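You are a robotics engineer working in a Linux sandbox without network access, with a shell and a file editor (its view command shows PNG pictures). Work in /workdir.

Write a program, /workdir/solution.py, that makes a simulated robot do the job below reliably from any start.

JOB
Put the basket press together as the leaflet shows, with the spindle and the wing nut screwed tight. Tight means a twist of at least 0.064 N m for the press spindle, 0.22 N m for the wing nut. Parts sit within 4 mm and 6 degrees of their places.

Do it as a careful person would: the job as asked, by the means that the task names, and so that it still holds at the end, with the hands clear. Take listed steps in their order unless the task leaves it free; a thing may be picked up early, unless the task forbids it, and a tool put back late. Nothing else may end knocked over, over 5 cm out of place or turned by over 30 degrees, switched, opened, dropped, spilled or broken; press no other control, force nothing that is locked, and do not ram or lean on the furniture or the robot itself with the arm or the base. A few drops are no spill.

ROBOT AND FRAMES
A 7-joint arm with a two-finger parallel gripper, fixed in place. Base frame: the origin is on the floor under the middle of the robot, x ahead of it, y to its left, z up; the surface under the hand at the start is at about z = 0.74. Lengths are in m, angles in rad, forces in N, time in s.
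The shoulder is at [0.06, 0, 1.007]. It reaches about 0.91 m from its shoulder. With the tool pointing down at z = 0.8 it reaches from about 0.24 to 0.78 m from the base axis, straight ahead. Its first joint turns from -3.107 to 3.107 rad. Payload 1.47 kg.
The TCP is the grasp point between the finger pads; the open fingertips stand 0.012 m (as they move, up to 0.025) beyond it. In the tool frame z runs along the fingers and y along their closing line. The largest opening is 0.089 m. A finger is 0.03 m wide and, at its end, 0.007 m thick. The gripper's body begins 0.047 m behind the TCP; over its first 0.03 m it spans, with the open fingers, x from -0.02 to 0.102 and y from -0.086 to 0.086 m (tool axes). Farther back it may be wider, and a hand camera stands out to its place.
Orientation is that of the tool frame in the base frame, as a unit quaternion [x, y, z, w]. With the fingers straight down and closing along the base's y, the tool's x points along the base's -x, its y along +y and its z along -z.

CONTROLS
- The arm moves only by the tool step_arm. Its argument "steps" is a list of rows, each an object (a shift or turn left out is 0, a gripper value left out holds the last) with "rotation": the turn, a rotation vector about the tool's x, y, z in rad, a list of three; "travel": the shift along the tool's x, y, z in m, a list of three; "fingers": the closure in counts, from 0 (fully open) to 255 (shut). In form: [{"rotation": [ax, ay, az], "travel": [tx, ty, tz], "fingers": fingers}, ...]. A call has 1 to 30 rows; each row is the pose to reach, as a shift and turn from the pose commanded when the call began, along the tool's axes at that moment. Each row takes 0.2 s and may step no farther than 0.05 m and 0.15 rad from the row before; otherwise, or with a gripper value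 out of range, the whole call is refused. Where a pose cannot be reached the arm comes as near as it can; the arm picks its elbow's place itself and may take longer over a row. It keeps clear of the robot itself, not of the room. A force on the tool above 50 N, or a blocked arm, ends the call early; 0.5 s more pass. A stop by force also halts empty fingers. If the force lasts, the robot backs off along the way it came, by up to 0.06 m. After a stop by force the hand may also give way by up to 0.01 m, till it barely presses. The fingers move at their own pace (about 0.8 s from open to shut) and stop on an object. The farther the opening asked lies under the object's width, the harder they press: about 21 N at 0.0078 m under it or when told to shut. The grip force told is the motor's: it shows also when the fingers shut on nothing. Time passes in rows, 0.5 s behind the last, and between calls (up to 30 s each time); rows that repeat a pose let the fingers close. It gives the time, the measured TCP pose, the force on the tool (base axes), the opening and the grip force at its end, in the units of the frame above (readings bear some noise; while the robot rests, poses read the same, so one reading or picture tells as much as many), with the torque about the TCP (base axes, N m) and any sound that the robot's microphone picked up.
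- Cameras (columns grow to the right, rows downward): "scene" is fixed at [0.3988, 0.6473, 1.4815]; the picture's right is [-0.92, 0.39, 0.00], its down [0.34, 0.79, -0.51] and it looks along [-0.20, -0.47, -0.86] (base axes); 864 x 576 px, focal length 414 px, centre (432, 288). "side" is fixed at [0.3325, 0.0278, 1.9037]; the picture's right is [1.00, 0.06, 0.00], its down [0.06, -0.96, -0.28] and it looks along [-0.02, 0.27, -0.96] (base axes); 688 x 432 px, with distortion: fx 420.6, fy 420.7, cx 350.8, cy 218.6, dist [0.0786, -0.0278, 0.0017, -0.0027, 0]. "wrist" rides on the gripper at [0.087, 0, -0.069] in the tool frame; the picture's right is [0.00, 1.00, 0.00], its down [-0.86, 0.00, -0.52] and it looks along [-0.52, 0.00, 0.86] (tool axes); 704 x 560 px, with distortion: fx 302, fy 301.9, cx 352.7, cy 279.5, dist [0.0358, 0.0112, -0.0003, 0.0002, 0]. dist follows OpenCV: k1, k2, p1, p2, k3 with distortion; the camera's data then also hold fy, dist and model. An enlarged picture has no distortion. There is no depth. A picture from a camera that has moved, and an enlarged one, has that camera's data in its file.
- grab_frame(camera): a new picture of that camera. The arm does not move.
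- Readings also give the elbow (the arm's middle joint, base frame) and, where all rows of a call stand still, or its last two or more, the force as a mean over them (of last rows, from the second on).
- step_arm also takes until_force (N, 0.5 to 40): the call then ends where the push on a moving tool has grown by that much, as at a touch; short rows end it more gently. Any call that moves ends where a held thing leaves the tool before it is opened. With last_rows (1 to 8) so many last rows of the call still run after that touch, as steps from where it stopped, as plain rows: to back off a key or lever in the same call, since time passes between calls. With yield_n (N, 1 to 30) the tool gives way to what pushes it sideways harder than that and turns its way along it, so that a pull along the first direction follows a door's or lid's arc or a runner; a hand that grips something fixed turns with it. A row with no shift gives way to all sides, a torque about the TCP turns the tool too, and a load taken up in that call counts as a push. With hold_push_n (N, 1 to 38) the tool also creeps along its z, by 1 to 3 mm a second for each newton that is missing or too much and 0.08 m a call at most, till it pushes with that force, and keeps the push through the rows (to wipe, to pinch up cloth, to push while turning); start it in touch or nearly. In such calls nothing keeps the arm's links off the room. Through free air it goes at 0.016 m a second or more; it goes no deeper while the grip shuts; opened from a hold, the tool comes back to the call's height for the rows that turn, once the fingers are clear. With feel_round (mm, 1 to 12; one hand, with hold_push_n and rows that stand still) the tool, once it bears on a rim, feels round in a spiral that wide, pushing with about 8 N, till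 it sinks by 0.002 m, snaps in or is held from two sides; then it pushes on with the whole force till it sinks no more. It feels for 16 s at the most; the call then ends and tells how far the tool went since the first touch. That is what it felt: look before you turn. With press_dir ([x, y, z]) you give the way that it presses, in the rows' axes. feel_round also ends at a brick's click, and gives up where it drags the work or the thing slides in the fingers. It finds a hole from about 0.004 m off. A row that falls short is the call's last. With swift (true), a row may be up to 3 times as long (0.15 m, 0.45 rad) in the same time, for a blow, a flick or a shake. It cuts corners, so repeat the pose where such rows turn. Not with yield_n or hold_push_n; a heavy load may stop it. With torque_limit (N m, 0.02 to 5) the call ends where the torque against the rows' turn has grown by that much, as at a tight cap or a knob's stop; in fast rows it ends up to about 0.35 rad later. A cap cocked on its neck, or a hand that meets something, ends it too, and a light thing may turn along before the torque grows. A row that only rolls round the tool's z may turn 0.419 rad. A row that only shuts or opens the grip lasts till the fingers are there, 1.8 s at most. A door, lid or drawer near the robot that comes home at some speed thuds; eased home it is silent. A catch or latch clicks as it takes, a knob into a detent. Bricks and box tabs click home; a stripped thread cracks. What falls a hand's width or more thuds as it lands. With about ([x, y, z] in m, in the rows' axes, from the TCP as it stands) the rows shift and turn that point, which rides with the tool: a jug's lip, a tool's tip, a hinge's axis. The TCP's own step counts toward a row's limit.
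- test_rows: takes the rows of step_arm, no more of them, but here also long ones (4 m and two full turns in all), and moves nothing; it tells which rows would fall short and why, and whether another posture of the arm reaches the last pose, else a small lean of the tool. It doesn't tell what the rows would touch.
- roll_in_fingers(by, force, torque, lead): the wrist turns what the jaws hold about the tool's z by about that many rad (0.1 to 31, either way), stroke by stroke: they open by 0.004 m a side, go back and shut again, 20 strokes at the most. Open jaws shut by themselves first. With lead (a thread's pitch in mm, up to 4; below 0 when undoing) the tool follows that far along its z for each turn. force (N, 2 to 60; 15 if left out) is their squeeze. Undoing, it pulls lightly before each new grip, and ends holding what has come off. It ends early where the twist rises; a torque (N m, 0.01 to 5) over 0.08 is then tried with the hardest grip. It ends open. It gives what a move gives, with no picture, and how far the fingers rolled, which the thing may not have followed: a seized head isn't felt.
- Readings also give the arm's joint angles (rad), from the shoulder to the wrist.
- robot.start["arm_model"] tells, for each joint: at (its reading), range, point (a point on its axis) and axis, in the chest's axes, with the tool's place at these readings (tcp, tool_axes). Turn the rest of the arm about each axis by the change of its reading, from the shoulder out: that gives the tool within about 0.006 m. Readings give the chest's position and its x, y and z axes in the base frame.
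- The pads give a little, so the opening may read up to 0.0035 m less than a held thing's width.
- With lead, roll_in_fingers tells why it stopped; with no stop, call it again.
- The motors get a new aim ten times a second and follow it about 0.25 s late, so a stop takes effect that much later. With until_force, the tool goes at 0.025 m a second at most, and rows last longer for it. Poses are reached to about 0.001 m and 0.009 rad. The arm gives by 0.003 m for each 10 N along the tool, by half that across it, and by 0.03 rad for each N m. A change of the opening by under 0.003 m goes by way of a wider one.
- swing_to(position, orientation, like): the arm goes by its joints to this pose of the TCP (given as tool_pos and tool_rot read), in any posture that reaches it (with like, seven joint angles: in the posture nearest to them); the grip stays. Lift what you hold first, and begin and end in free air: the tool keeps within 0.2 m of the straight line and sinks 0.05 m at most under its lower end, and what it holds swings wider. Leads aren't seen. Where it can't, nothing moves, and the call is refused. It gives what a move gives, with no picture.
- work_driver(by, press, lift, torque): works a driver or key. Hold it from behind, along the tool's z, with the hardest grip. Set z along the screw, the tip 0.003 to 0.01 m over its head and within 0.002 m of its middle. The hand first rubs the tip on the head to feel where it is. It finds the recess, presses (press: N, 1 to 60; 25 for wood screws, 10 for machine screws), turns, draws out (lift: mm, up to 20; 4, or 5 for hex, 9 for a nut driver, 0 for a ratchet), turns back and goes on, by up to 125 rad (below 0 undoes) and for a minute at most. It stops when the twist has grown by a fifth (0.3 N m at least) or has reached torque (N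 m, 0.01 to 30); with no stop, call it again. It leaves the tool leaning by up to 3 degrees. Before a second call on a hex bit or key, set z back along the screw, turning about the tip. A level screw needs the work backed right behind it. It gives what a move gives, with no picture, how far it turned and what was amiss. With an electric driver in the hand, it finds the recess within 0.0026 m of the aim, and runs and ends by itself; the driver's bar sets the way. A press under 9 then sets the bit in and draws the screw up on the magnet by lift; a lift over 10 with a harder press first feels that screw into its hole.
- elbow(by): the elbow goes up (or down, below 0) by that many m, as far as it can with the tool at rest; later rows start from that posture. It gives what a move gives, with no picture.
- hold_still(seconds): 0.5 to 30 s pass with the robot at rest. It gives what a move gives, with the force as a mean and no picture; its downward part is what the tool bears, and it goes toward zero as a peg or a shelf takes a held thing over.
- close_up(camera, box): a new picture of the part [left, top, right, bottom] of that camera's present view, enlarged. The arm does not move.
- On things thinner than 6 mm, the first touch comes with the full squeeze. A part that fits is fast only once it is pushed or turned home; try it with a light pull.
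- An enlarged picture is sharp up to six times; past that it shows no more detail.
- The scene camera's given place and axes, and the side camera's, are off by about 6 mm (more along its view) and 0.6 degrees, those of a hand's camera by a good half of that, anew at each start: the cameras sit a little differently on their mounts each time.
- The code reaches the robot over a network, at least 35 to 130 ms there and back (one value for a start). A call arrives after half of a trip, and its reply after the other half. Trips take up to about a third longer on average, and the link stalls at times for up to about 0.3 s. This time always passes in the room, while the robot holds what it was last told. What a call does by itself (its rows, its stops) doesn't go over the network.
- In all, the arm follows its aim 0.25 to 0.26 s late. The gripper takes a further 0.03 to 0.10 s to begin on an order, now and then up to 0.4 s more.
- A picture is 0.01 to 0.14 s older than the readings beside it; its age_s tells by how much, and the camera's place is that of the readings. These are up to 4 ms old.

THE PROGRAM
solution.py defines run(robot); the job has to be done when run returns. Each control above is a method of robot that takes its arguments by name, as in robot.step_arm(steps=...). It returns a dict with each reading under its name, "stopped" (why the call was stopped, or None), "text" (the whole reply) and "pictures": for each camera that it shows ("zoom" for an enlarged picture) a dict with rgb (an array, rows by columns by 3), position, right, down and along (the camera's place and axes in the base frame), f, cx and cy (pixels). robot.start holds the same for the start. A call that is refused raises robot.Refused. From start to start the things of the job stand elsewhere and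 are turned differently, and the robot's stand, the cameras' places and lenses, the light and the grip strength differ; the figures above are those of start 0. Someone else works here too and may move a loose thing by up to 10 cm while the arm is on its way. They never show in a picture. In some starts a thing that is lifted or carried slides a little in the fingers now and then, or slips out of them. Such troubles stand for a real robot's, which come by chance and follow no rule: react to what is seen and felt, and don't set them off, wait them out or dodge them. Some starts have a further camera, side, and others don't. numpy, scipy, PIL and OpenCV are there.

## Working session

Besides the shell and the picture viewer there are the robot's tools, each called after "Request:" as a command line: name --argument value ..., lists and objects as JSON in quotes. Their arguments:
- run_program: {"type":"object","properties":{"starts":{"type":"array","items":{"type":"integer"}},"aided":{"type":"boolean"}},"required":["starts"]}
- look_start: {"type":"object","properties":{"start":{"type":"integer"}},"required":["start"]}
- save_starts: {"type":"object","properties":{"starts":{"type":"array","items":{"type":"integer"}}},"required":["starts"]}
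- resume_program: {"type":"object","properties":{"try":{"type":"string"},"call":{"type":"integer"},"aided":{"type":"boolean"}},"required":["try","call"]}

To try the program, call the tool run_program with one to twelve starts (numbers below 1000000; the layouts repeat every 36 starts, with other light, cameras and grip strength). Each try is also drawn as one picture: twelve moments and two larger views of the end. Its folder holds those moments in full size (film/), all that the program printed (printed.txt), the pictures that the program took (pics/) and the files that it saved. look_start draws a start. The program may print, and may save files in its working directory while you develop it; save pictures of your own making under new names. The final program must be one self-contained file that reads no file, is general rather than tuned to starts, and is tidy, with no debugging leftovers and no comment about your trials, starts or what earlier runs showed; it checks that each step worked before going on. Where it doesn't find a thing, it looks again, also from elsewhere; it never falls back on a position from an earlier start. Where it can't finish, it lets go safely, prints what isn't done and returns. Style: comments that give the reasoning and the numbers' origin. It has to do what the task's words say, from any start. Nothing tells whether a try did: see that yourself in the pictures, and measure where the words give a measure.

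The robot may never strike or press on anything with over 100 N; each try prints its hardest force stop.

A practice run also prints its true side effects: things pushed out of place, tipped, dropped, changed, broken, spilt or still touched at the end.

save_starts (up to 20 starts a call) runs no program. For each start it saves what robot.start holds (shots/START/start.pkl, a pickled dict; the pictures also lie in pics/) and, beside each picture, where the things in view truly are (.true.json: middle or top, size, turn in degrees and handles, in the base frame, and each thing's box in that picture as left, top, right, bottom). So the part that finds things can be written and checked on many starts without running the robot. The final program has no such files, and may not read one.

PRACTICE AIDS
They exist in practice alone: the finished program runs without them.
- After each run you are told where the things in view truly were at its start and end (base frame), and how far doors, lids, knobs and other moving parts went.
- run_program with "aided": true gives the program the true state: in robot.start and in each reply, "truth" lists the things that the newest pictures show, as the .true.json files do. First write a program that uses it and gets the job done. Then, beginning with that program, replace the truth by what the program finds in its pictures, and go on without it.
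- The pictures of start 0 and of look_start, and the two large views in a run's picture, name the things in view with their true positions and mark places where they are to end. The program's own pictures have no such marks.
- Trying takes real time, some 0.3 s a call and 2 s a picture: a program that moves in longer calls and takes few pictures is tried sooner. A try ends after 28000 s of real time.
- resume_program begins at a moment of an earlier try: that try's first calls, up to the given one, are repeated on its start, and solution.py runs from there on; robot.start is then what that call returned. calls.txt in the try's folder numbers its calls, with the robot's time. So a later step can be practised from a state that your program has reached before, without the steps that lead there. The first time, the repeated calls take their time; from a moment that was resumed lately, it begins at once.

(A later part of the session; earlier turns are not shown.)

```bash
cd /workdir; cat dev/src/10_geometry.py dev/src/20_parts.py
```

```text
import collections
import contextlib
import copy
import functools
import itertools

import cv2
import numpy as np
from scipy.ndimage import distance_transform_edt, gaussian_filter1d, map_coordinates
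from scipy.optimize import least_squares
from scipy.spatial.transform import Rotation

PI = np.pi
UP = np.array([0.0, 0.0, 1.0])


# ---------------------------------------------------------------------------
# Poses (4 x 4 matrices) and solids
# ---------------------------------------------------------------------------

def turn(axis, angle):
    """Rotation matrix about the x (0), y (1) or z (2) axis."""
    return Rotation.from_rotvec(np.eye(3)[axis] * angle).as_matrix()


def pose(p=(0, 0, 0), R=np.eye(3)):
    T = np.eye(4)
    T[:3, :3], T[:3, 3] = R, p
    return T


def upright(p, yaw=0.0):
    return pose(p, turn(2, yaw))


def spin(angle):
    return upright((0, 0, 0), angle)


def shifted(T, by):
    return pose(T[:3, 3] + by, T[:3, :3])


def inverse(T):
    return pose(-T[:3, :3].T @ T[:3, 3], T[:3, :3].T)


def apply(T, points):
    return np.asarray(points) @ T[:3, :3].T + T[:3, 3]


def rotvec(R):
    return Rotation.from_matrix(R[:3, :3]).as_rotvec()


def yaw_of(T):
    return np.arctan2(T[1, 0] - T[0, 1], T[0, 0] + T[1, 1])


def lean_of(T):
    return np.arccos(np.clip(T[2, 2], -1, 1))


def wrap(angle, period=2 * PI):
    return (angle + period / 2) % period - period / 2


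def level(angle):
    """Level unit vector with this heading."""
    return np.array([np.cos(angle), np.sin(angle), 0.0])


def length(v):
    return np.linalg.norm(v, axis=-1)


def apart(A, B):
    """Level distance between two poses."""
    return length(A[:2, 3] - B[:2, 3])


def close(A, B, shift, angle):
    """Whether two poses differ by less than this shift and this angle."""
    return length(A[:3, 3] - B[:3, 3]) < shift and length(rotvec(inverse(A) @ B)) < angle


def ramp(x, low, high):
    return np.clip((x - low) / (high - low), 0, 1)


CUBE = np.array(list(itertools.product((-1, 1), repeat=3)))
DRUM = np.array([level(k * PI / 8) + z * UP for k in range(16) for z in (-1, 1)])


class Solids:
    """A set of boxes and tubes, for clearances and for what hides what.

    Each has a pose, three half sizes and, for a tube, the radius of the middle of its wall (below 0
    for a box); the first half size of a tube is half its wall. skin holds points on the surfaces.
    """

    def __init__(self, poses=(), halves=(), radii=(), skin=()):
        self.poses, self.halves = np.reshape(poses, (-1, 4, 4)), np.reshape(halves, (-1, 3))
        self.radii, self.skin = np.reshape(radii, -1), np.reshape(skin, (-1, 3))

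    def __add__(self, other):
        return joined([self, other])

    def at(self, T):
        return Solids(T @ self.poses, self.halves, self.radii, apply(T, self.skin))

    def near(self, points, within):
        """Those solids that may come within this distance of the points."""
        centres = self.poses[:, :3, 3]
        sizes = self.halves + np.maximum(self.radii, 0)[:, None] * [1, 1, 0]
        reach = np.einsum('nij,nj->ni', abs(self.poses[:, :3, :3]), sizes) + within
        keep = ((centres + reach > points.min(0)) & (centres - reach < points.max(0))).all(1)
        return Solids(self.poses[keep], self.halves[keep], self.radii[keep])

    def distance(self, points):
        """Distance of each point from the nearest solid, below 0 inside one."""
        local = self.poses[:, :3, :3].transpose(0, 2, 1) @ (points.T - self.poses[:, :3, 3:])
        tubes = self.radii >= 0
        local[tubes, 0] = np.sqrt(local[tubes, 0] ** 2 + local[tubes, 1] ** 2) - self.radii[tubes, None]
        local[tubes, 1] = 0
        out = abs(local) - self.halves[..., None]
        return (np.sqrt((np.maximum(out, 0) ** 2).sum(1)) + np.minimum(out.max(1), 0)).min(0, initial=1)

    def gap(self, other, most=0.03):
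        """The least distance from another set, or most if it is more."""
        for one, points in ((self, other.skin), (other, self.skin)):
            if len(one.skin):
                points = points[((points > one.skin.min(0) - most) & (points < one.skin.max(0) + most)).all(1)]
                if len(points):
                    most = min(most, one.near(points, most).distance(points).min())
        return most

    def hide(self, points, eye):
        """Which of the points can't be seen from eye: each ray is walked in steps that skip no solid."""
        solids = self.near(np.vstack([points, eye]), 0)
        ways = length(eye - points)
        rays = (eye - points) / ways[:, None]
        gone = np.full(len(points), 0.002)
        hidden = np.zeros(len(points), bool)
        for _ in range(40):
            live = ~hidden & (gone < ways)
            gap = solids.distance(points[live] + gone[live, None] * rays[live])
            hidden[live] = gap < -0.0002
            gone[live] += np.maximum(gap, 0.0015)
        return hidden

    def corners(self):
        """For each solid, the points that span its hull."""
        for T, half, radius in zip(self.poses, self.halves, self.radii):
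            yield apply(T, CUBE * half if radius < 0 else DRUM * [radius + half[0], radius + half[0], half[2]])


def joined(sets):
    sets = [Solids(), *sets]
    return Solids(*(np.concatenate([getattr(one, name) for one in sets])
                    for name in ('poses', 'halves', 'radii', 'skin')))


def spaced(low, high, pitch=0.012):
    return np.linspace(low, high, int(np.ceil((high - low) / pitch)) + 1)


def spans(ranges):
    """Rows of a lower and an upper bound; a single number stands for minus and plus that."""
    return np.array([(-one, one) if np.isscalar(one) else sorted(one) for one in ranges])


def box(xs, ys, zs):
    bounds = spans([xs, ys, zs])
    grid = np.array(list(itertools.product(*(spaced(*pair) for pair in bounds))))
    return Solids(pose(bounds.mean(1)), np.ptp(bounds, axis=1) / 2, -1, grid[(grid[..., None] == bounds).any((1, 2))])


def tube(radius, bottom, top, bore=0.0):
    wall = (radius - bore) / 2 if bore else radius
    skin = [r * level(angle) + z * UP for r in spaced(bore, radius) for z in spaced(bottom, top)
            if r == radius or z in (bottom, top) for angle in np.linspace(0, 2 * PI, int(r * 600) + 6)]
    return Solids(pose((bottom + top) / 2 * UP), (wall, wall, (top - bottom) / 2), radius - wall, skin)


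# ---------------------------------------------------------------------------
# The kit. Sizes were measured in enlarged pictures; each part's origin is the middle of its
# underside, with z up as the leaflet shows it.
# ---------------------------------------------------------------------------

TABLE = 0.74                       # as the task gives it; the calibration corrects what is seen of it
FLOOR = 0.045                      # of the pan, above the table
SOCKET_RING, SOCKET_TOP = 0.062, 0.067
STAVE_SHOULDER, STAVE_TOP = 0.094, 0.110
RACK_FLOOR, RACK_TOP = 0.006, 0.028
RACK_HOLES = [(0.046 * (i - 2.5), y) for i in range(6) for y in (-0.032, 0.032)]
STAND_FLOOR, STAND_TOP = 0.004, 0.040
SPINDLE_LENGTH, TAPER = 0.196, 0.007
BORE = 0.0088                      # radius of the holes that go over the spindle, under their chamfers
ROUNDED = 0.0007                   # by so much a rounded corner shifts the edge that one sees
PITCH = 0.003                      # of the spindle's thread
SPINDLE_LOOSE, SPINDLE_HOME = 0.0403, 0.0293       # the height of its foot in the pan, set in and screwed down
NUT_LOOSE = 0.2103                 # the height of the wing nut where the thread begins


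def circle(radius, z, ridge=False):
    """Samples of an edge: a row for each, with its place, its direction and whether it is a bright line."""
    angles = np.linspace(0, 2 * PI, int(np.clip(radius * 1500, 20, 100)), endpoint=False)
    c, s, one = np.cos(angles), np.sin(angles), np.ones_like(angles)
    return np.c_[radius * c, radius * s, z * one, -s, c, 0 * one, ridge * one]


def line(*corners, pitch=0.004, ridge=False):
    """Samples of the straight edges from corner to corner."""
    rows = []
    for a, b in zip(np.array(corners[:-1], float), np.array(corners[1:], float)):
        count = max(2, int(length(b - a) / pitch))
        for share in np.arange(1, count + 1) / (count + 1):
            rows.append(np.r_[a + share * (b - a), (b - a) / length(b - a), ridge])
    return np.array(rows)


def frame(x, y, z, **how):
    return line((-x, -y, z), (x, -y, z), (x, y, z), (-x, y, z), (-x, -y, z), **how)


def posts(x, y, bottom, top, **how):
    return np.vstack([line((i, j, bottom), (i, j, top), **how) for i in (-x, x) for j in (-y, y)])


def moved(edges, T):
    return np.c_[apply(T, edges[:, :3]), edges[:, 3:6] @ T[:3, :3].T, edges[:, 6]]


def both_ways(edges):
    return np.vstack([edges, moved(edges, spin(PI))])


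class Shape:
    """A part's solids and edges, and how to spot it: by its colour at the height of its main face.

    flanks are round walls (radius and height of the lower rim, then of the upper), whose outline depends
    on the view; period is the turn after which the part looks the same (0: it is round).
    """

    def __init__(self, solids, edges, colour, face, flanks=(), period=0.0):
        self.solids, self.edges = solids, np.vstack(edges)
        self.colour, self.face, self.flanks, self.period = colour, face, flanks, period
        self.radius, self.height = length(solids.skin[:, :2]).max(), solids.skin[:, 2].max()

    def edges_from(self, eye):
        edges = [self.edges]
        for lower, bottom, upper, top in self.flanks:
            at_eye = lower + (upper - lower) * (eye[2] - bottom) / (top - bottom)
            if abs(at_eye) < length(eye[:2]):
                for angle in np.arctan2(eye[1], eye[0]) + np.arccos(at_eye / length(eye[:2])) * np.array([1, -1]):
                    edges.append(line(lower * level(angle) + bottom * UP, upper * level(angle) + top * UP,
                                      pitch=0.004 if lower == upper else 0.001))
        return np.vstack(edges)


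def socket_pose(k):
    """Of a stave in socket k, in the pan's frame, whose x points along the spout."""
    return spin(k * PI / 6) @ upright((SOCKET_RING, 0, FLOOR), PI / 2)


def ring_shape(radius, height, colour):
    return Shape(tube(radius, 0, height),
                 [circle(radius, height - ROUNDED), circle(radius, ROUNDED), circle(BORE, height - 0.0018)],
                 colour, height, [(radius, 0, radius, height)])


PAN = Shape(
    tube(0.098, 0, FLOOR - 0.002) + tube(0.1, 0.04, 0.059, bore=0.0958) + box((0.1, 0.124), 0.012, (0, 0.056))
    + tube(0.0708, 0.04, SOCKET_TOP - 0.001, bore=0.0535)
    + joined(box((0.085, 0.106), 0.012, (0, 0.02)).at(spin(foot)) for foot in (PI / 3, PI, -PI / 3)),
    [circle(0.1, 0.059), circle(0.0958, 0.059), circle(0.0083, FLOOR - 0.001)]
    + [moved(frame(0.0132, 0.0082, SOCKET_TOP - FLOOR, pitch=0.006, ridge=True), socket_pose(k)) for k in range(12)],
    'red', 0.055, period=2 * PI)
DISC = Shape(
    tube(0.0505, 0, 0.003) + tube(0.014, 0, 0.024),
    [circle(0.0505, 0), circle(0.0505, 0.003), circle(0.014, 0.024 - ROUNDED), circle(BORE, 0.022)],
    'bright', 0.003, [(0.014, 0.003, 0.014, 0.024)])
FOLLOWER = Shape(
    tube(0.054, 0, 0.016) + tube(0.021, 0, 0.074),
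    [circle(0.054, 0.016), circle(0.054, ROUNDED), circle(0.021, 0.074 - ROUNDED), circle(BORE, 0.072)],
    'wood', 0.016, [(0.021, 0.016, 0.021, 0.074)])
BLOCK = ring_shape(0.026, 0.022, 'brown')
WASHER = ring_shape(0.0188, 0.012, 'yellow')
HOOP = Shape(
    tube(0.069, 0, 0.015, bore=0.066) + box((0.069, 0.098), 0.007, (0.002, 0.013))
    + box((-0.098, -0.069), 0.007, (0.002, 0.013)),
    [circle(radius, z) for radius in (0.066, 0.069) for z in (0, 0.015)]
    + [both_ways(line((0.07, -0.007, z), (0.098, -0.007, z), (0.098, 0.007, z), (0.07, 0.007, z), pitch=0.003))
       for z in (0.002, 0.013)],
    'dark', 0.008, period=PI)
WING = [(0.015, 0.024), (0.032, 0.04), (0.044, 0.04), (0.044, 0.028)]       # a wing's back, from the hub outward
NUT = Shape(
    tube(0.015, 0, 0.026) + box(0.03, 0.004, (0.008, 0.024)) + box((0.032, 0.044), 0.004, (0.026, 0.04))
    + box((-0.044, -0.032), 0.004, (0.026, 0.04)),
    [circle(0.015, 0.026 - ROUNDED), circle(0.0084, 0.026), circle(0.015, ROUNDED)]
    + [both_ways(line(*[(x, y, z) for x, z in WING], pitch=0.003)) for y in (-0.004, 0.004)]
    + [both_ways(line((0.044, -0.004, 0.04), (0.044, 0.004, 0.04), pitch=0.002))],
    'red', 0.028, [(0.015, 0, 0.015, 0.026)], period=PI)
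STAVE = Shape(      # the foot is chamfered for 3 mm, the tenon for its last 6 mm
    box(0.011, 0.006, (0.003, STAVE_SHOULDER)) + box(0.011, 0.0025, (STAVE_SHOULDER, 0.104))
    + box(0.009, 0.001, (0, STAVE_TOP)),
    [posts(0.011, 0.006, 0.003, STAVE_SHOULDER, pitch=0.006), frame(0.011, 0.006, 0.003, pitch=0.002),
     frame(0.011, 0.006, STAVE_SHOULDER, pitch=0.003), frame(0.009, 0.001, STAVE_TOP, pitch=0.004)]
    + [line((0.011 * i, 0.0025 * j, STAVE_SHOULDER), (0.011 * i, 0.0025 * j, 0.104), (0.009 * i, 0.001 * j, STAVE_TOP),
            pitch=0.002) for i in (-1, 1) for j in (-1, 1)],
    'brown', STAVE_SHOULDER, period=PI)
RACK = Shape(
    box(0.143, 0.055, (0, RACK_TOP)),
    [frame(0.143, 0.055, z, pitch=0.008) for z in (0, RACK_TOP)], 'wood', RACK_TOP, period=PI)
STAND = Shape(
    box(0.04, 0.04, (0, STAND_TOP)),
    [frame(0.04, 0.04, 0), frame(0.04, 0.04, STAND_TOP), posts(0.04, 0.04, 0, STAND_TOP)],
    'wood', STAND_TOP, period=PI / 2)
SPINDLE = Shape(    # both ends are tapered
    tube(0.0079, TAPER, SPINDLE_LENGTH - TAPER) + tube(0.0045, 0, SPINDLE_LENGTH),
    [circle(0.0049, SPINDLE_LENGTH), circle(0.0049, 0), circle(0.0079, TAPER)], 'bright', SPINDLE_LENGTH,
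    [(0.0079, TAPER, 0.0079, SPINDLE_LENGTH - TAPER), (0.0079, SPINDLE_LENGTH - TAPER, 0.0049, SPINDLE_LENGTH)])


# ---------------------------------------------------------------------------
# The hand and the arm
# ---------------------------------------------------------------------------

SHOULDER = np.array([0.06, 0.0, 1.007])
OPEN = 0.089
FLIP = np.diag([1.0, -1.0, -1.0])
# The wrist camera in the tool frame, as the task gives it: its axes are right, down and along.
MOUNT = pose((0.0867, 0, -0.0693), np.array([[0, 1, 0], [-0.8556, 0, -0.5176], [-0.5176, 0, 0.8556]]).T)
PICTURE, FOCUS = (704, 560), 302
# From arm_model: the wrist's centre lies so far behind the TCP and so far aside; the two links' lengths.
WRIST_BACK, WRIST_ASIDE, UPPER_ARM, FOREARM = 0.247, 0.076, 0.298, 0.351


def fingertip(width):
    """How far the fingertips stand beyond the TCP: they ride on links of 55 mm (12 mm open, 25 mm shut)."""
    return np.sqrt(0.055 ** 2 - (0.0355 - (OPEN - width) / 2) ** 2) - 0.030


# A finger from its tip on back, in stretches: half its breadth, its thickness, and where the stretch begins and ends.
PADS = ((0.015, 0.007, 0, 0.02), (0.015, 0.013, 0.02, 0.038))
LINKS = ((0.018, 0.034, 0.038, 0.07),)                     # with room to spare
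LINKS_AS_SEEN = ((0.015, 0.013, 0.038, 0.048), (0.014, 0.018, 0.048, 0.054), (0.014, 0.026, 0.054, 0.06),
                 (0.014, 0.042, 0.06, 0.075))


@functools.lru_cache(None)
def finger_solids(width, links=LINKS):
    """Both fingers in the tool frame."""
    tip = fingertip(width)
    return joined(box(half, (side * width / 2, side * (width / 2 + thick)), (tip - front, tip - back))
                  for side in (-1, 1) for half, thick, front, back in PADS + links)


PALM_AS_SEEN = box((-0.02, 0.021), 0.06, (-0.044, -0.09))
# The palm, the camera with its bracket, the gripper's body with the housing on its back, and the wrist.
HAND = (box((-0.02, 0.04), 0.06, (-0.047, -0.09)) + box((0.04, 0.108), 0.05, (-0.047, -0.105))
        + box((-0.065, 0.045), 0.055, (-0.09, -0.15)) + tube(0.05, -0.29, -0.15))


def hand_pose(p, yaw, tilt=0.0):
    """Fingers down, the camera on the side that yaw points to; a tilt swings the fingertips that way."""
    return pose(p, turn(2, yaw) @ FLIP @ turn(1, tilt))


def polar(p):
    """Distance and heading of a point from the arm's first axis."""
    return length(p[:2] - SHOULDER[:2]), np.arctan2(p[1] - SHOULDER[1], p[0] - SHOULDER[0])


def cartesian(distance, heading, z):
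    return SHOULDER * [1, 1, 0] + distance * level(heading) + z * UP


def wrist_of(T):
    behind = T[:3, 3] - WRIST_BACK * T[:3, 2]
    out = behind - SHOULDER
    out -= (out @ T[:3, 2]) * T[:3, 2]
    return behind - WRIST_ASIDE * out / length(out)


def slack(T):
    """How much farther the arm could stretch at this pose."""
    return UPPER_ARM + FOREARM - length(wrist_of(T) - SHOULDER)


def forearm_line(T):
    """Points along the forearm, with the elbow up."""
    wrist = wrist_of(T)
    span = min(length(wrist - SHOULDER), UPPER_ARM + FOREARM - 1e-6)
    along = (wrist - SHOULDER) / length(wrist - SHOULDER)
    across = UP - along[2] * along
    ahead = (span ** 2 + UPPER_ARM ** 2 - FOREARM ** 2) / (2 * span)
    elbow = SHOULDER + ahead * along + np.sqrt(max(0, UPPER_ARM ** 2 - ahead ** 2)) * across / length(across)
    return np.linspace(wrist, elbow, 12)


def roll_of(T):
    """How far the hand is turned against the arm, anticlockwise from above; 0 with the camera outward."""
    return wrap(yaw_of(T[:3, :3] @ FLIP) - polar(T[:3, 3])[1])


def to_joint_like(T):
    """A pose as distance, heading, height, roll and lean: straight lines in these suit the arm."""
    (distance, heading), roll = polar(T[:3, 3]), roll_of(T)
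    return np.r_[distance, heading, T[2, 3], roll, rotvec(turn(2, -heading - roll) @ T[:3, :3] @ FLIP)]


def from_joint_like(c):
    return pose(cartesian(*c[:3]), turn(2, c[1] + c[3]) @ Rotation.from_rotvec(c[4:]).as_matrix() @ FLIP)
```

```bash
cd /workdir; cat dev/src/30_vision.py dev/src/40_bench.py
```

```text
# ---------------------------------------------------------------------------
# Seeing: colours say roughly where a part is, its edges say exactly
# ---------------------------------------------------------------------------

FAINT = 0.012      # the weakest edge that counts, in log brightness a pixel: some three times the grain


class View:
    """A picture of the wrist camera. error (shift, turn) is how the camera really sits on its mount."""

    def __init__(self, picture, width, error):
        axes = np.array([picture['right'], picture['down'], picture['along']]).T
        self.told = pose(picture['position'], Rotation.from_matrix(axes).as_matrix())
        self.tool = self.told @ inverse(MOUNT)
        self.f = picture['f']
        self.centre = np.array([picture['cx'], picture['cy']]) - 0.5
        self.size = np.array(picture['rgb'].shape[1::-1])
        self.hand = (finger_solids(round(width, 3), LINKS_AS_SEEN) + PALM_AS_SEEN).at(self.tool)
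        # Logarithms make the light's strength and cast mere offsets; the 10 calms the grain in dark places.
        self.rgb = cv2.GaussianBlur(picture['rgb'].astype('f4'), (0, 0), 0.8) + 10
        red, green, blue = np.log(self.rgb).transpose(2, 0, 1)
        self.image = np.dstack([(red + green + blue) / 3, red - green, green - blue])
        self.slopes, self.colours = {}, None
        self.correct(error)

    def correct(self, error):
        self.camera = self.told @ pose(error[:3], Rotation.from_rotvec(error[3:]).as_matrix())
        self.eye = self.camera[:3, 3]

    def pixels(self, points):
        local = (points - self.eye) @ self.camera[:3, :3]
        return local[..., :2] / np.maximum(local[..., 2:], 1e-3) * self.f + self.centre

    def shows(self, pixels):
        return ((pixels > 3) & (pixels < self.size - 4)).all(-1)

    def scale(self, point):
        """Pixels to the metre at this point."""
        return self.f / max(0.03, (point - self.eye) @ self.camera[:3, 2])

    def normals(self, edges):
        along = self.pixels(edges[..., :3] + 1e-4 * edges[..., 3:6]) - self.pixels(edges[..., :3])
        return along[..., ::-1] * [-1, 1] / (length(along)[..., None] + 1e-12)

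    def slope(self, octave):
        """The structure tensor (xx, xy, yy) of the picture, blurred by 2 ** octave pixels."""
        if octave not in self.slopes:
            image = cv2.GaussianBlur(self.image, (0, 0), 2.0 ** octave)
            down, right = np.gradient(image * 2.0 ** octave, axis=(0, 1))
            tensor = np.dstack([(right * right).sum(2), (right * down).sum(2), (down * down).sum(2)])
            self.slopes[octave] = cv2.GaussianBlur(tensor, (0, 0), 0.7 * 2.0 ** octave)
        return self.slopes[octave]

    def mask(self, solids, grown):
        """The pixels that these solids cover, and so many more all round."""
        mask = np.zeros(self.size[::-1], 'u1')
        for corners in solids.corners():
            if ((corners - self.eye) @ self.camera[:3, 2]).min() > 0:
                cv2.fillConvexPoly(mask, cv2.convexHull(np.clip(self.pixels(corners), -1e4, 1e4).astype('i4')), 1)
        return cv2.dilate(mask, np.ones((2 * grown + 1,) * 2)) > 0


def sample(image, pixels):
    """The image at these pixels (an array with one or two leading axes), 0 outside."""
    grid = np.atleast_3d(pixels.astype('f4').T).T if pixels.ndim < 3 else pixels.astype('f4')
    values = cv2.remap(image, np.ascontiguousarray(grid), None, cv2.INTER_LINEAR)
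    return values.reshape(pixels.shape[:-1] + image.shape[2:])


def seen_edges(shape, T, view, others):
    """The part's edges (in its own frame) that the view shows when it stands at T."""
    edges = shape.edges_from(apply(inverse(T), view.eye))
    edges = edges[view.shows(view.pixels(apply(T, edges[:, :3])))]
    if not len(edges):
        return edges
    return edges[~(shape.solids.at(T) + others + view.hand).hide(apply(T, edges[:, :3]), view.eye)]


def edges_in(views, shape, T, others):
    """Pairs of a view and the edges that it shows, for the views that show any."""
    seen = [(view, seen_edges(shape, T, view, others)) for view in views]
    return [(view, edges) for view, edges in seen if len(edges)]


def find_edges(view, edges, within):
    """For each edge sample, the offset (pixels, along its normal) and strength of the picture's edge there."""
    pixels, normals = view.pixels(edges[:, :3]), view.normals(edges)
    steps = np.arange(-within - 3, within + 3.01, 0.5)
    across = pixels[:, None] + steps[:, None] * normals[:, None]
    along = normals[:, None, ::-1] * [-1, 1]
    # Plain values here: on logarithms a blurred edge would seem shifted to its dark side.
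    profile = sum(sample(view.rgb, across + k * along) for k in (-1.5, 0, 1.5))
    profile /= profile.mean(1, keepdims=True) + 1e-6
    light = profile.mean(2)
    strength = length(np.gradient(np.dstack([light, 1.5 * np.diff(profile)]), 0.5, axis=1))
    ridge = gaussian_filter1d(light, 1.5, axis=1) - gaussian_filter1d(light, 4, axis=1)
    strength = np.where(edges[:, 6:] > 0, np.maximum(ridge, 0), strength)
    left, middle, right = strength[:, :-2], strength[:, 1:-1], strength[:, 2:]
    steps = steps[1:-1]
    peaks = (middle >= left) & (middle >= right) & (abs(steps) <= within)
    best = (np.sqrt(middle) * peaks * np.exp(-0.5 * (steps / within) ** 2)).argmax(1)[:, None]
    a, b, c, peak = (np.take_along_axis(x, best, 1)[:, 0] for x in (left, middle, right, peaks))
    offset = steps[best[:, 0]] + 0.5 * np.clip(0.5 * (a - c) / (a - 2 * b + c - 1e-9), -1, 1)
    return pixels + offset[:, None] * normals, normals, b * peak * view.shows(pixels)


def nudged(T, step, frame):
    """T shifted and turned by step: six numbers, along and about the axes of frame."""
    return frame @ pose(step[:3], Rotation.from_rotvec(step[3:6]).as_matrix()) @ inverse(frame) @ T


def agreement(view, edges, shifts, octave):
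    """For each shift and edge sample, how well the picture has an edge of that direction there (-1 to 1).

    It saturates, so a faint edge counts nearly as a strong one, and grain or clutter gives 0 on average.
    """
    xx, xy, yy = sample(view.slope(octave), view.pixels(edges[None, :, :3] + shifts[:, None])).transpose(2, 0, 1)
    x, y = view.normals(edges).T
    return (2 * (x * x * xx + 2 * x * y * xy + y * y * yy) - xx - yy) / (xx + yy + (2 * FAINT) ** 2)


def search(shape, T, views, others, ranges, frame=None, step=0.002):
    """Try all poses on a grid within six ranges of T; the one whose edges lie best on the pictures'."""
    frame = pose(T[:3, 3]) if frame is None else frame
    extent = apply(inverse(frame) @ T, shape.edges[:, :3])
    levers = [1, 1, 1] + [length(np.cross(axis, extent)).max() for axis in np.eye(3)]
    grids = [np.linspace(low, high, 2 * int(np.ceil((high - low) / 2 * lever / step)) + 1)
             for (low, high), lever in zip(spans(ranges), levers)]
    shifts = np.array(list(itertools.product(*grids[:3]))) @ frame[:3, :3].T
    seen = [(view, edges[::1 + len(edges) // 400]) for view, edges in edges_in(views, shape, T, others)]
    best, best_score = T, 0
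    for turns in itertools.product(*grids[3:]):
        turned, score = nudged(T, np.r_[0, 0, 0, turns], frame), np.zeros(len(shifts))
        for view, edges in seen:
            octave = int(np.clip(np.round(np.log2(0.6 * step * view.scale(T[:3, 3]))), 0, 3))
            score += agreement(view, moved(edges, turned), shifts, octave).sum(1)
        if score.max() > best_score:
            best, best_score = shifted(turned, shifts[score.argmax()]), score.max()
    return best


def support_of(seen, T):
    """How well the pictures bear out the edges seen of a part at T: 0 for none, 1 for all of them."""
    scores = [agreement(view, moved(edges, T), np.zeros((1, 3)), int(view.scale(T[:3, 3]) > 2500))[0]
              for view, edges in seen]
    return sum(score.sum() for score in scores) / max(25, sum(map(len, scores)))


def refine(shape, T, views, others, free, frame=None, within=0.003, error=None):
    """Fit the part's edges to the pictures. free says how far each of the pose's six numbers may well be off.

    Returns the pose and its support. With error (changed in place), the camera's seat on its mount is fitted too.
    """
    frame = pose(T[:3, 3]) if frame is None else frame
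    spreads = np.r_[free, [0.005] * 3 + [0.01] * 3] if error is not None else np.array(free, float)
    used = np.flatnonzero(spreads)
    total = np.zeros(len(spreads))

    def misses(step, found):
        if error is not None:
            for view in views:
                view.correct(error + step[6:])
        moved_to = nudged(T, step, frame)
        return np.concatenate([((view.pixels(apply(moved_to, edges[:, :3])) - pixels) * normals).sum(1)
                               for (view, edges), (pixels, normals, _) in zip(seen, found)])

    for share in (1, 0.7, 0.5, 0.35, 0.25, 0.2, 0.2):
        if share in (1, 0.5):
            seen = edges_in(views, shape, T, others)
        if not seen:
            return T, 0.0
        widths = [max(1.5, share * within * view.scale(T[:3, 3])) for view, _ in seen]
        found = [find_edges(view, moved(edges, T), width) for (view, edges), width in zip(seen, widths)]
        strong = np.concatenate([strength > FAINT for _, _, strength in found])
        width = np.concatenate([np.full(len(edges), w) for (_, edges), w in zip(seen, widths)])
        miss = misses(0 * total, found)
        slopes = np.array([(misses(1e-6 * np.eye(len(total))[i], found) - miss) / 1e-6 for i in used]).T
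        prior = np.diag(4 / spreads[used] ** 2)      # neighbouring samples err alike, so each counts for less
        step = np.zeros(len(total))
        for _ in range(5):
            weights = strong / (1 + ((miss + slopes @ step[used]) / (0.35 * width)) ** 2)
            step[used] = -np.linalg.solve(slopes.T @ (slopes * weights[:, None]) + prior,
                                          slopes.T @ (weights * miss) + prior @ total[used])
        T, total = nudged(T, step, frame), total + step
        if error is not None:
            error += step[6:]
    return T, support_of(seen, T)


def likeliest(fits, gain):
    """Of these fits, the likeliest first, a later one is believed only if its support is better by gain."""
    return fits[np.argmax([support - k * gain for k, (_, support) in enumerate(fits)])]


def colours_of(view, table):
    """How much each pixel looks like each of the kit's colours, from its tint against the table's.

    In log(R/G), log(G/B) from the table's: red paint (0.5 and up, 0.1), brass (0.2, 0.5 and up), oak
    (0.35, 0.4), pale wood (0.19, 0.2), floor and leaflet (0.12, 0.12 at most), steel (0, 0).
    """
    if view.colours is None:
        light, a, b = (view.image - np.r_[0, table].astype('f4')).transpose(2, 0, 1)
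        hand = view.mask(view.hand, 4)
        tint = np.maximum(abs(a), abs(b))
        grey = ((tint < 0.04) & ~hand).astype('f4')
        grey *= abs(light - np.median(light[grey > 0] if grey.any() else light)) < 0.3
        span = (view.size // 8 | 1).tolist()
        lighter = light - cv2.blur(light * grey, span) / (cv2.blur(grey, span) + 1e-6)
        red, yellow = ramp(a - b, 0.18, 0.3), ramp(b - a, 0.14, 0.26)
        warm = np.minimum(a, b) * (1 - red) * (1 - yellow)
        view.colours = dict(
            seen=~hand, red=red, yellow=yellow, wood=ramp(warm, 0.115, 0.15), brown=ramp(warm, 0.21, 0.27),
            bright=ramp(lighter, 0.06, 0.16) * ramp(-tint, -0.13, -0.09),
            dark=ramp(-lighter, 0.1, 0.4) * ramp(-tint, -0.13, -0.09),
            bare=ramp(-tint, -0.06, -0.04) * (abs(lighter) < 0.25))
        view.colours = {name: (values * ~hand).astype('f4') for name, values in view.colours.items()}
    return view.colours


CELL = 0.003       # of the maps of the table
MAP_X, MAP_Y = np.arange(-0.3, 1.15, CELL), np.arange(-1.0, 1.1, CELL)     # all that the arm could reach in front


def map_of(views, table, colour, z, hiding):
    """The mean of a colour over the views, on the level plane at z, where the hiding solids don't cover it."""
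    points = np.dstack(np.meshgrid(MAP_X, MAP_Y, [z], indexing='ij')).reshape(len(MAP_X), len(MAP_Y), 3)
    total, count = 0, 0
    for view in views:
        colours = colours_of(view, table)
        seen = colours['seen'] * ~view.mask(hiding, 3)
        values = sample(np.dstack([colours[colour] * seen, seen]), view.pixels(points))
        total, count = total + values[..., 0], count + values[..., 1]
    return total / np.maximum(count, 0.5)


def candidates(shape, views, table, hiding, count=4):
    """Poses at which the part's colour fills its outline and stops there: (score, pose), the best first."""
    colour = map_of(views, table, shape.colour, TABLE + shape.face, hiding)
    steps = np.arange(-int(shape.radius / CELL) - 8, int(shape.radius / CELL) + 9) * CELL
    cells = np.array(list(itertools.product(steps, steps, [0])))
    flat = Solids(shape.solids.poses, shape.solids.halves + UP, shape.solids.radii)
    yaws = np.arange(0, shape.period, max(0.1, 0.008 / shape.radius)) if 0 < shape.period <= PI else [0.0]
    scores = []
    for yaw in yaws:
        gap = flat.at(spin(yaw)).distance(cells).reshape(len(steps), -1)
        inside, around = gap < 0.001, (gap > 0.007) & (gap < 0.02)
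        scores.append(cv2.filter2D(colour, -1, inside / inside.sum() - around / around.sum()))
    score, turned = np.max(scores, 0), np.argmax(scores, 0)
    found = []
    while len(found) < count and score.max() > 0.2:
        i, j = np.unravel_index(score.argmax(), score.shape)
        found.append((score[i, j], upright((MAP_X[i], MAP_Y[j], TABLE), yaws[turned[i, j]])))
        score[np.hypot(MAP_X[:, None] - MAP_X[i], MAP_Y - MAP_Y[j]) < min(shape.radius + 0.01, 0.07)] = 0
    return found


# ---------------------------------------------------------------------------
# What stands where
# ---------------------------------------------------------------------------

class Thing:
    """A part, the rack or the stand.

    seat is its pose in its base (a thing, the arm, or None for the table), depth how far it sticks in there.
    """

    def __init__(self, name, shape):
        self.name, self.shape = name, shape
        self.put(None)

    @property
    def known(self):
        return self.seat is not None and (not isinstance(self.base, Thing) or self.base.known)

    @property
    def pose(self):
        return self.seat if self.base is None else self.base.pose @ self.seat

    def put(self, seat, base=None, depth=0.0):
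        self.seat, self.base, self.depth = seat, base, depth


SURE = 0.5         # support above which a part is there: parts give 0.6 to 0.9, clutter up to about 0.45
VOXEL = 5 * CELL


class Bench:
    """All that is known of the table: the kit, and the room that other things take up."""

    def __init__(self):
        self.pan, self.rack, self.stand = Thing('pan', PAN), Thing('rack', RACK), Thing('stand', STAND)
        self.disc, self.hoop = Thing('drain disc', DISC), Thing('hoop', HOOP)
        self.follower, self.spindle = Thing('follower', FOLLOWER), Thing('spindle', SPINDLE)
        self.washer, self.nut = Thing('washer', WASHER), Thing('wing nut', NUT)
        self.blocks = [Thing('block', BLOCK) for _ in range(2)]
        self.staves = [Thing('stave', STAVE) for _ in RACK_HOLES]
        for stave, hole in zip(self.staves, RACK_HOLES):
            stave.put(pose((*hole, RACK_FLOOR)), self.rack, RACK_TOP - RACK_FLOOR)
        self.spindle.put(pose(STAND_FLOOR * UP), self.stand, STAND_TOP - STAND_FLOOR)
        # Large things first: once they are found, their colour can't be taken for a smaller one's.
        self.things = [self.pan, self.rack, self.follower, self.stand, self.hoop, self.disc, self.nut, self.washer,
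                       *self.blocks, self.spindle, *self.staves]
        self.tint = self.table = self.room = None

    def within(self, thing):
        return [other for other in self.things if other.base is thing]

    def solids(self, *but):
        return joined(thing.shape.solids.at(thing.pose) for thing in self.things
                      if thing.known and thing not in but and thing.base not in but)

    def whole(self, thing):
        """The shape of a thing with all that it holds."""
        shape = copy.copy(thing.shape)
        for part in self.within(thing):
            shape.solids = shape.solids + part.shape.solids.at(part.seat)
            shape.edges = np.vstack([shape.edges, moved(part.shape.edges, part.seat)])
            shape.flanks = [*shape.flanks, *(flank + part.seat[2, 3] * np.array([0, 1, 0, 1])
                                             for flank in part.shape.flanks)]
        return shape

    def fit(self, thing, T, views, within, rise=0.0):
        """The best pose near T of a thing that stands on the table, and its support."""
        shape, others = self.whole(thing), self.solids(thing)
        seen = edges_in(views, shape, T, others)
        views = [view for view, _ in sorted(seen, key=lambda pair: -len(pair[1]) * pair[0].scale(T[:3, 3]))[:3]]
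        turns = shape.period / 2 if thing is self.nut else min(within / shape.radius, shape.period / 2)
        T = search(shape, T, views, others, [within, within, 0, 0, 0, turns])
        if rise:
            T = search(shape, T, views, others, [0.006, 0.006, rise, 0, 0, 0])
        return refine(shape, T, views, others, [0.004, 0.004, rise, 0, 0, turns])

    def fit_held(self, thing, view, hold):
        """The pose of a held part that reaches so far into the fingers, and its support.

        Between the pads it can slide down and swing about the closing line; the nut can also turn on its hub.
        A slide toward the camera would hardly show, so none is looked for.
        """
        T, shape, others = view.tool @ thing.seat, thing.shape, self.solids(thing)
        jaws = upright(view.tool[:3, 3], np.arctan2(view.tool[1, 1], view.tool[0, 1]) - PI / 2)
        if thing is self.nut:
            T = search(shape, T, [view], others, [0, 0, 0, 0, 0, 0.6], T)
        slid = search(shape, T, [view], others, [0, 0, (-hold, 0.008), 0, 0, 0], jaws, 0.001)
        swung = search(shape, T, [view], others, [0, 0, (-hold, 0.008), 0, 0.3, 0], jaws)
        swung = search(shape, swung, [view], others, [0, 0, 0.004, 0, 0.04, 0], jaws, 0.001)
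        return likeliest([refine(shape, start, [view], others, [0.001, 0.001, 0.003, 0.01, 0.05, 0.01], jaws, 0.002)
                          for start in (T, slid, swung)], 0.03)

    def fit_seated(self, thing, views, turns=0.0):
        """The pose of a part that was set into its seat, and its support. It may have stuck higher up, or askew."""
        T, shape, others = thing.pose, thing.shape, self.solids(thing)
        T = search(shape, T, views, others, [0, 0, 0, 0, 0, turns])
        stuck = search(shape, T, views, others, [0, 0, (0.004, np.clip(thing.depth, 0.02, 0.06)), 0, 0, 0], step=0.001)
        askew = search(shape, T, views, others, [0, 0, (0.002, 0.02), 0.14, 0.14, 0])
        return likeliest([refine(shape, start, views, others, [0.0015, 0.0015, 0.003, 0.03, 0.03, 0.03])
                          for start in (T, stuck, askew)], 0.06)

    def by_spout(self, T, views):
        """The pan looks the same every 30 degrees but for its spout: turn T to where that shows red."""
        spout = list(itertools.product((0.112, 0.118), (-0.008, 0, 0.008), [0.052]))
        return max((T @ spin(k * PI / 6) for k in range(12)), key=lambda T: sum(
            sample(colours_of(view, self.tint)['red'], view.pixels(apply(T, spout))).sum() for view in views))

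    def spot(self, thing, views):
        """Look for a thing all over these views. Sets its pose and tells whether it was found."""
        others, best = self.solids(thing), 0
        enough = 1.4 * SURE if thing is self.spindle else SURE         # two long lines are found all too easily
        for score, T in candidates(thing.shape, views, self.tint, others):
            T, support = self.fit(thing, T, views, 0.01)
            if thing is self.pan:
                T = search(PAN, T, views, others, [0.002, 0.002, 0, 0, 0, PI / 12])
                T, support = self.fit(thing, self.by_spout(T, views), views, 0.004)
            if support > enough and support + score > best and others.gap(thing.shape.solids.at(T)) > -0.004:
                best = support + score
                thing.put(T)
        return best > 0

    def calibrate(self, views):
        """How the camera sits on its mount: so that views from all sides agree on the pan."""
        first, marks = self.pan.pose, PAN.edges[::12, :3]
        fits = [(view, *self.fit(self.pan, first, [view], 0.02, rise=0.016)) for view in views]
        fits = [(view, view.pixels(apply(T, marks))) for view, T, support in fits if support > SURE]
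        if len(fits) < 4:
            return None

        def placed(x):
            return first @ upright((x[6], x[7], 0), x[8])

        def misses(x):
            for view in views:
                view.correct(x[:6])
            return np.concatenate([view.pixels(apply(placed(x), marks)) - pixels for view, pixels in fits]).ravel()

        x = least_squares(misses, np.zeros(9), x_scale=0.01, loss='soft_l1').x
        error = x[:6].copy()
        T, support = refine(PAN, placed(x), [view for view, _ in fits], Solids(), [0.003, 0.003, 0, 0, 0, 0.03],
                            error=error)
        for view in views:
            view.correct(error)
        self.pan.put(self.by_spout(T, views))
        return error if support > SURE else None

    def take_tint(self, views):
        """The table's tint, from all round the pan."""
        around = apply(self.pan.pose, np.vstack([circle(radius, 0)[:, :3] for radius in (0.14, 0.16, 0.18)]))
        pixels = [(view, view.pixels(around)) for view in views]
        self.tint = np.median(np.vstack([sample(view.image, u)[view.shows(u), 1:] for view, u in pixels]), 0)
        for view in views:
            view.colours = None

    def map_room(self, views):
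        """Whatever stands on the table and is no part of the kit: the room through which no view sees either."""
        kit = self.solids()
        heights = TABLE + np.arange(0.005, 0.45, VOXEL)
        voxels = np.stack(np.meshgrid(MAP_X[::5], MAP_Y[::5], heights, indexing='ij'), -1)
        free, seen = False, False
        for view in views:
            colours = colours_of(view, self.tint)
            table = cv2.medianBlur((colours['bare'] > 0.5).astype('u1'), 9)      # drops seams and grain
            clear = np.maximum(table, view.mask(kit, int(0.012 * view.scale(self.pan.pose[:3, 3]))) * colours['seen'])
            pixels = view.pixels(voxels.reshape(len(voxels), -1, 3))
            free = free | (sample(clear.astype('f4'), pixels) > 0.5).reshape(voxels.shape[:3])
            seen = seen | (sample(colours['seen'], view.pixels(voxels[:, :, 0])) > 0.5)
        bare = map_of(views, self.tint, 'bare', TABLE, kit)[::5, ::5] > 0.5
        _, labels = cv2.connectedComponents(cv2.morphologyEx(bare.astype('u1'), cv2.MORPH_OPEN, np.ones((3, 3))))
        cells = np.argwhere(labels == np.bincount(labels[labels > 0]).argmax())
        top = np.zeros(bare.shape, 'u1')
        cv2.fillConvexPoly(top, cv2.boxPoints(cv2.minAreaRect(cells[:, ::-1].astype('f4'))).round().astype('i4'), 1)
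        # The outermost 4 cm are left out, lest the floor beyond the edge be taken for a thing on the table.
        taken = np.logical_and.accumulate(~free, 2) & (seen & (distance_transform_edt(top) * VOXEL > 0.04))[..., None]
        self.room = (distance_transform_edt(~taken) - 0.5) * VOXEL
        self.table = distance_transform_edt(top * free[..., 0]) * VOXEL

    def room_at(self, points):
        """How far these points are from things that are no part of the kit."""
        return map_coordinates(self.room, ((points - [MAP_X[0], MAP_Y[0], TABLE + 0.005]) / VOXEL).T,
                               order=1, mode='nearest')
```

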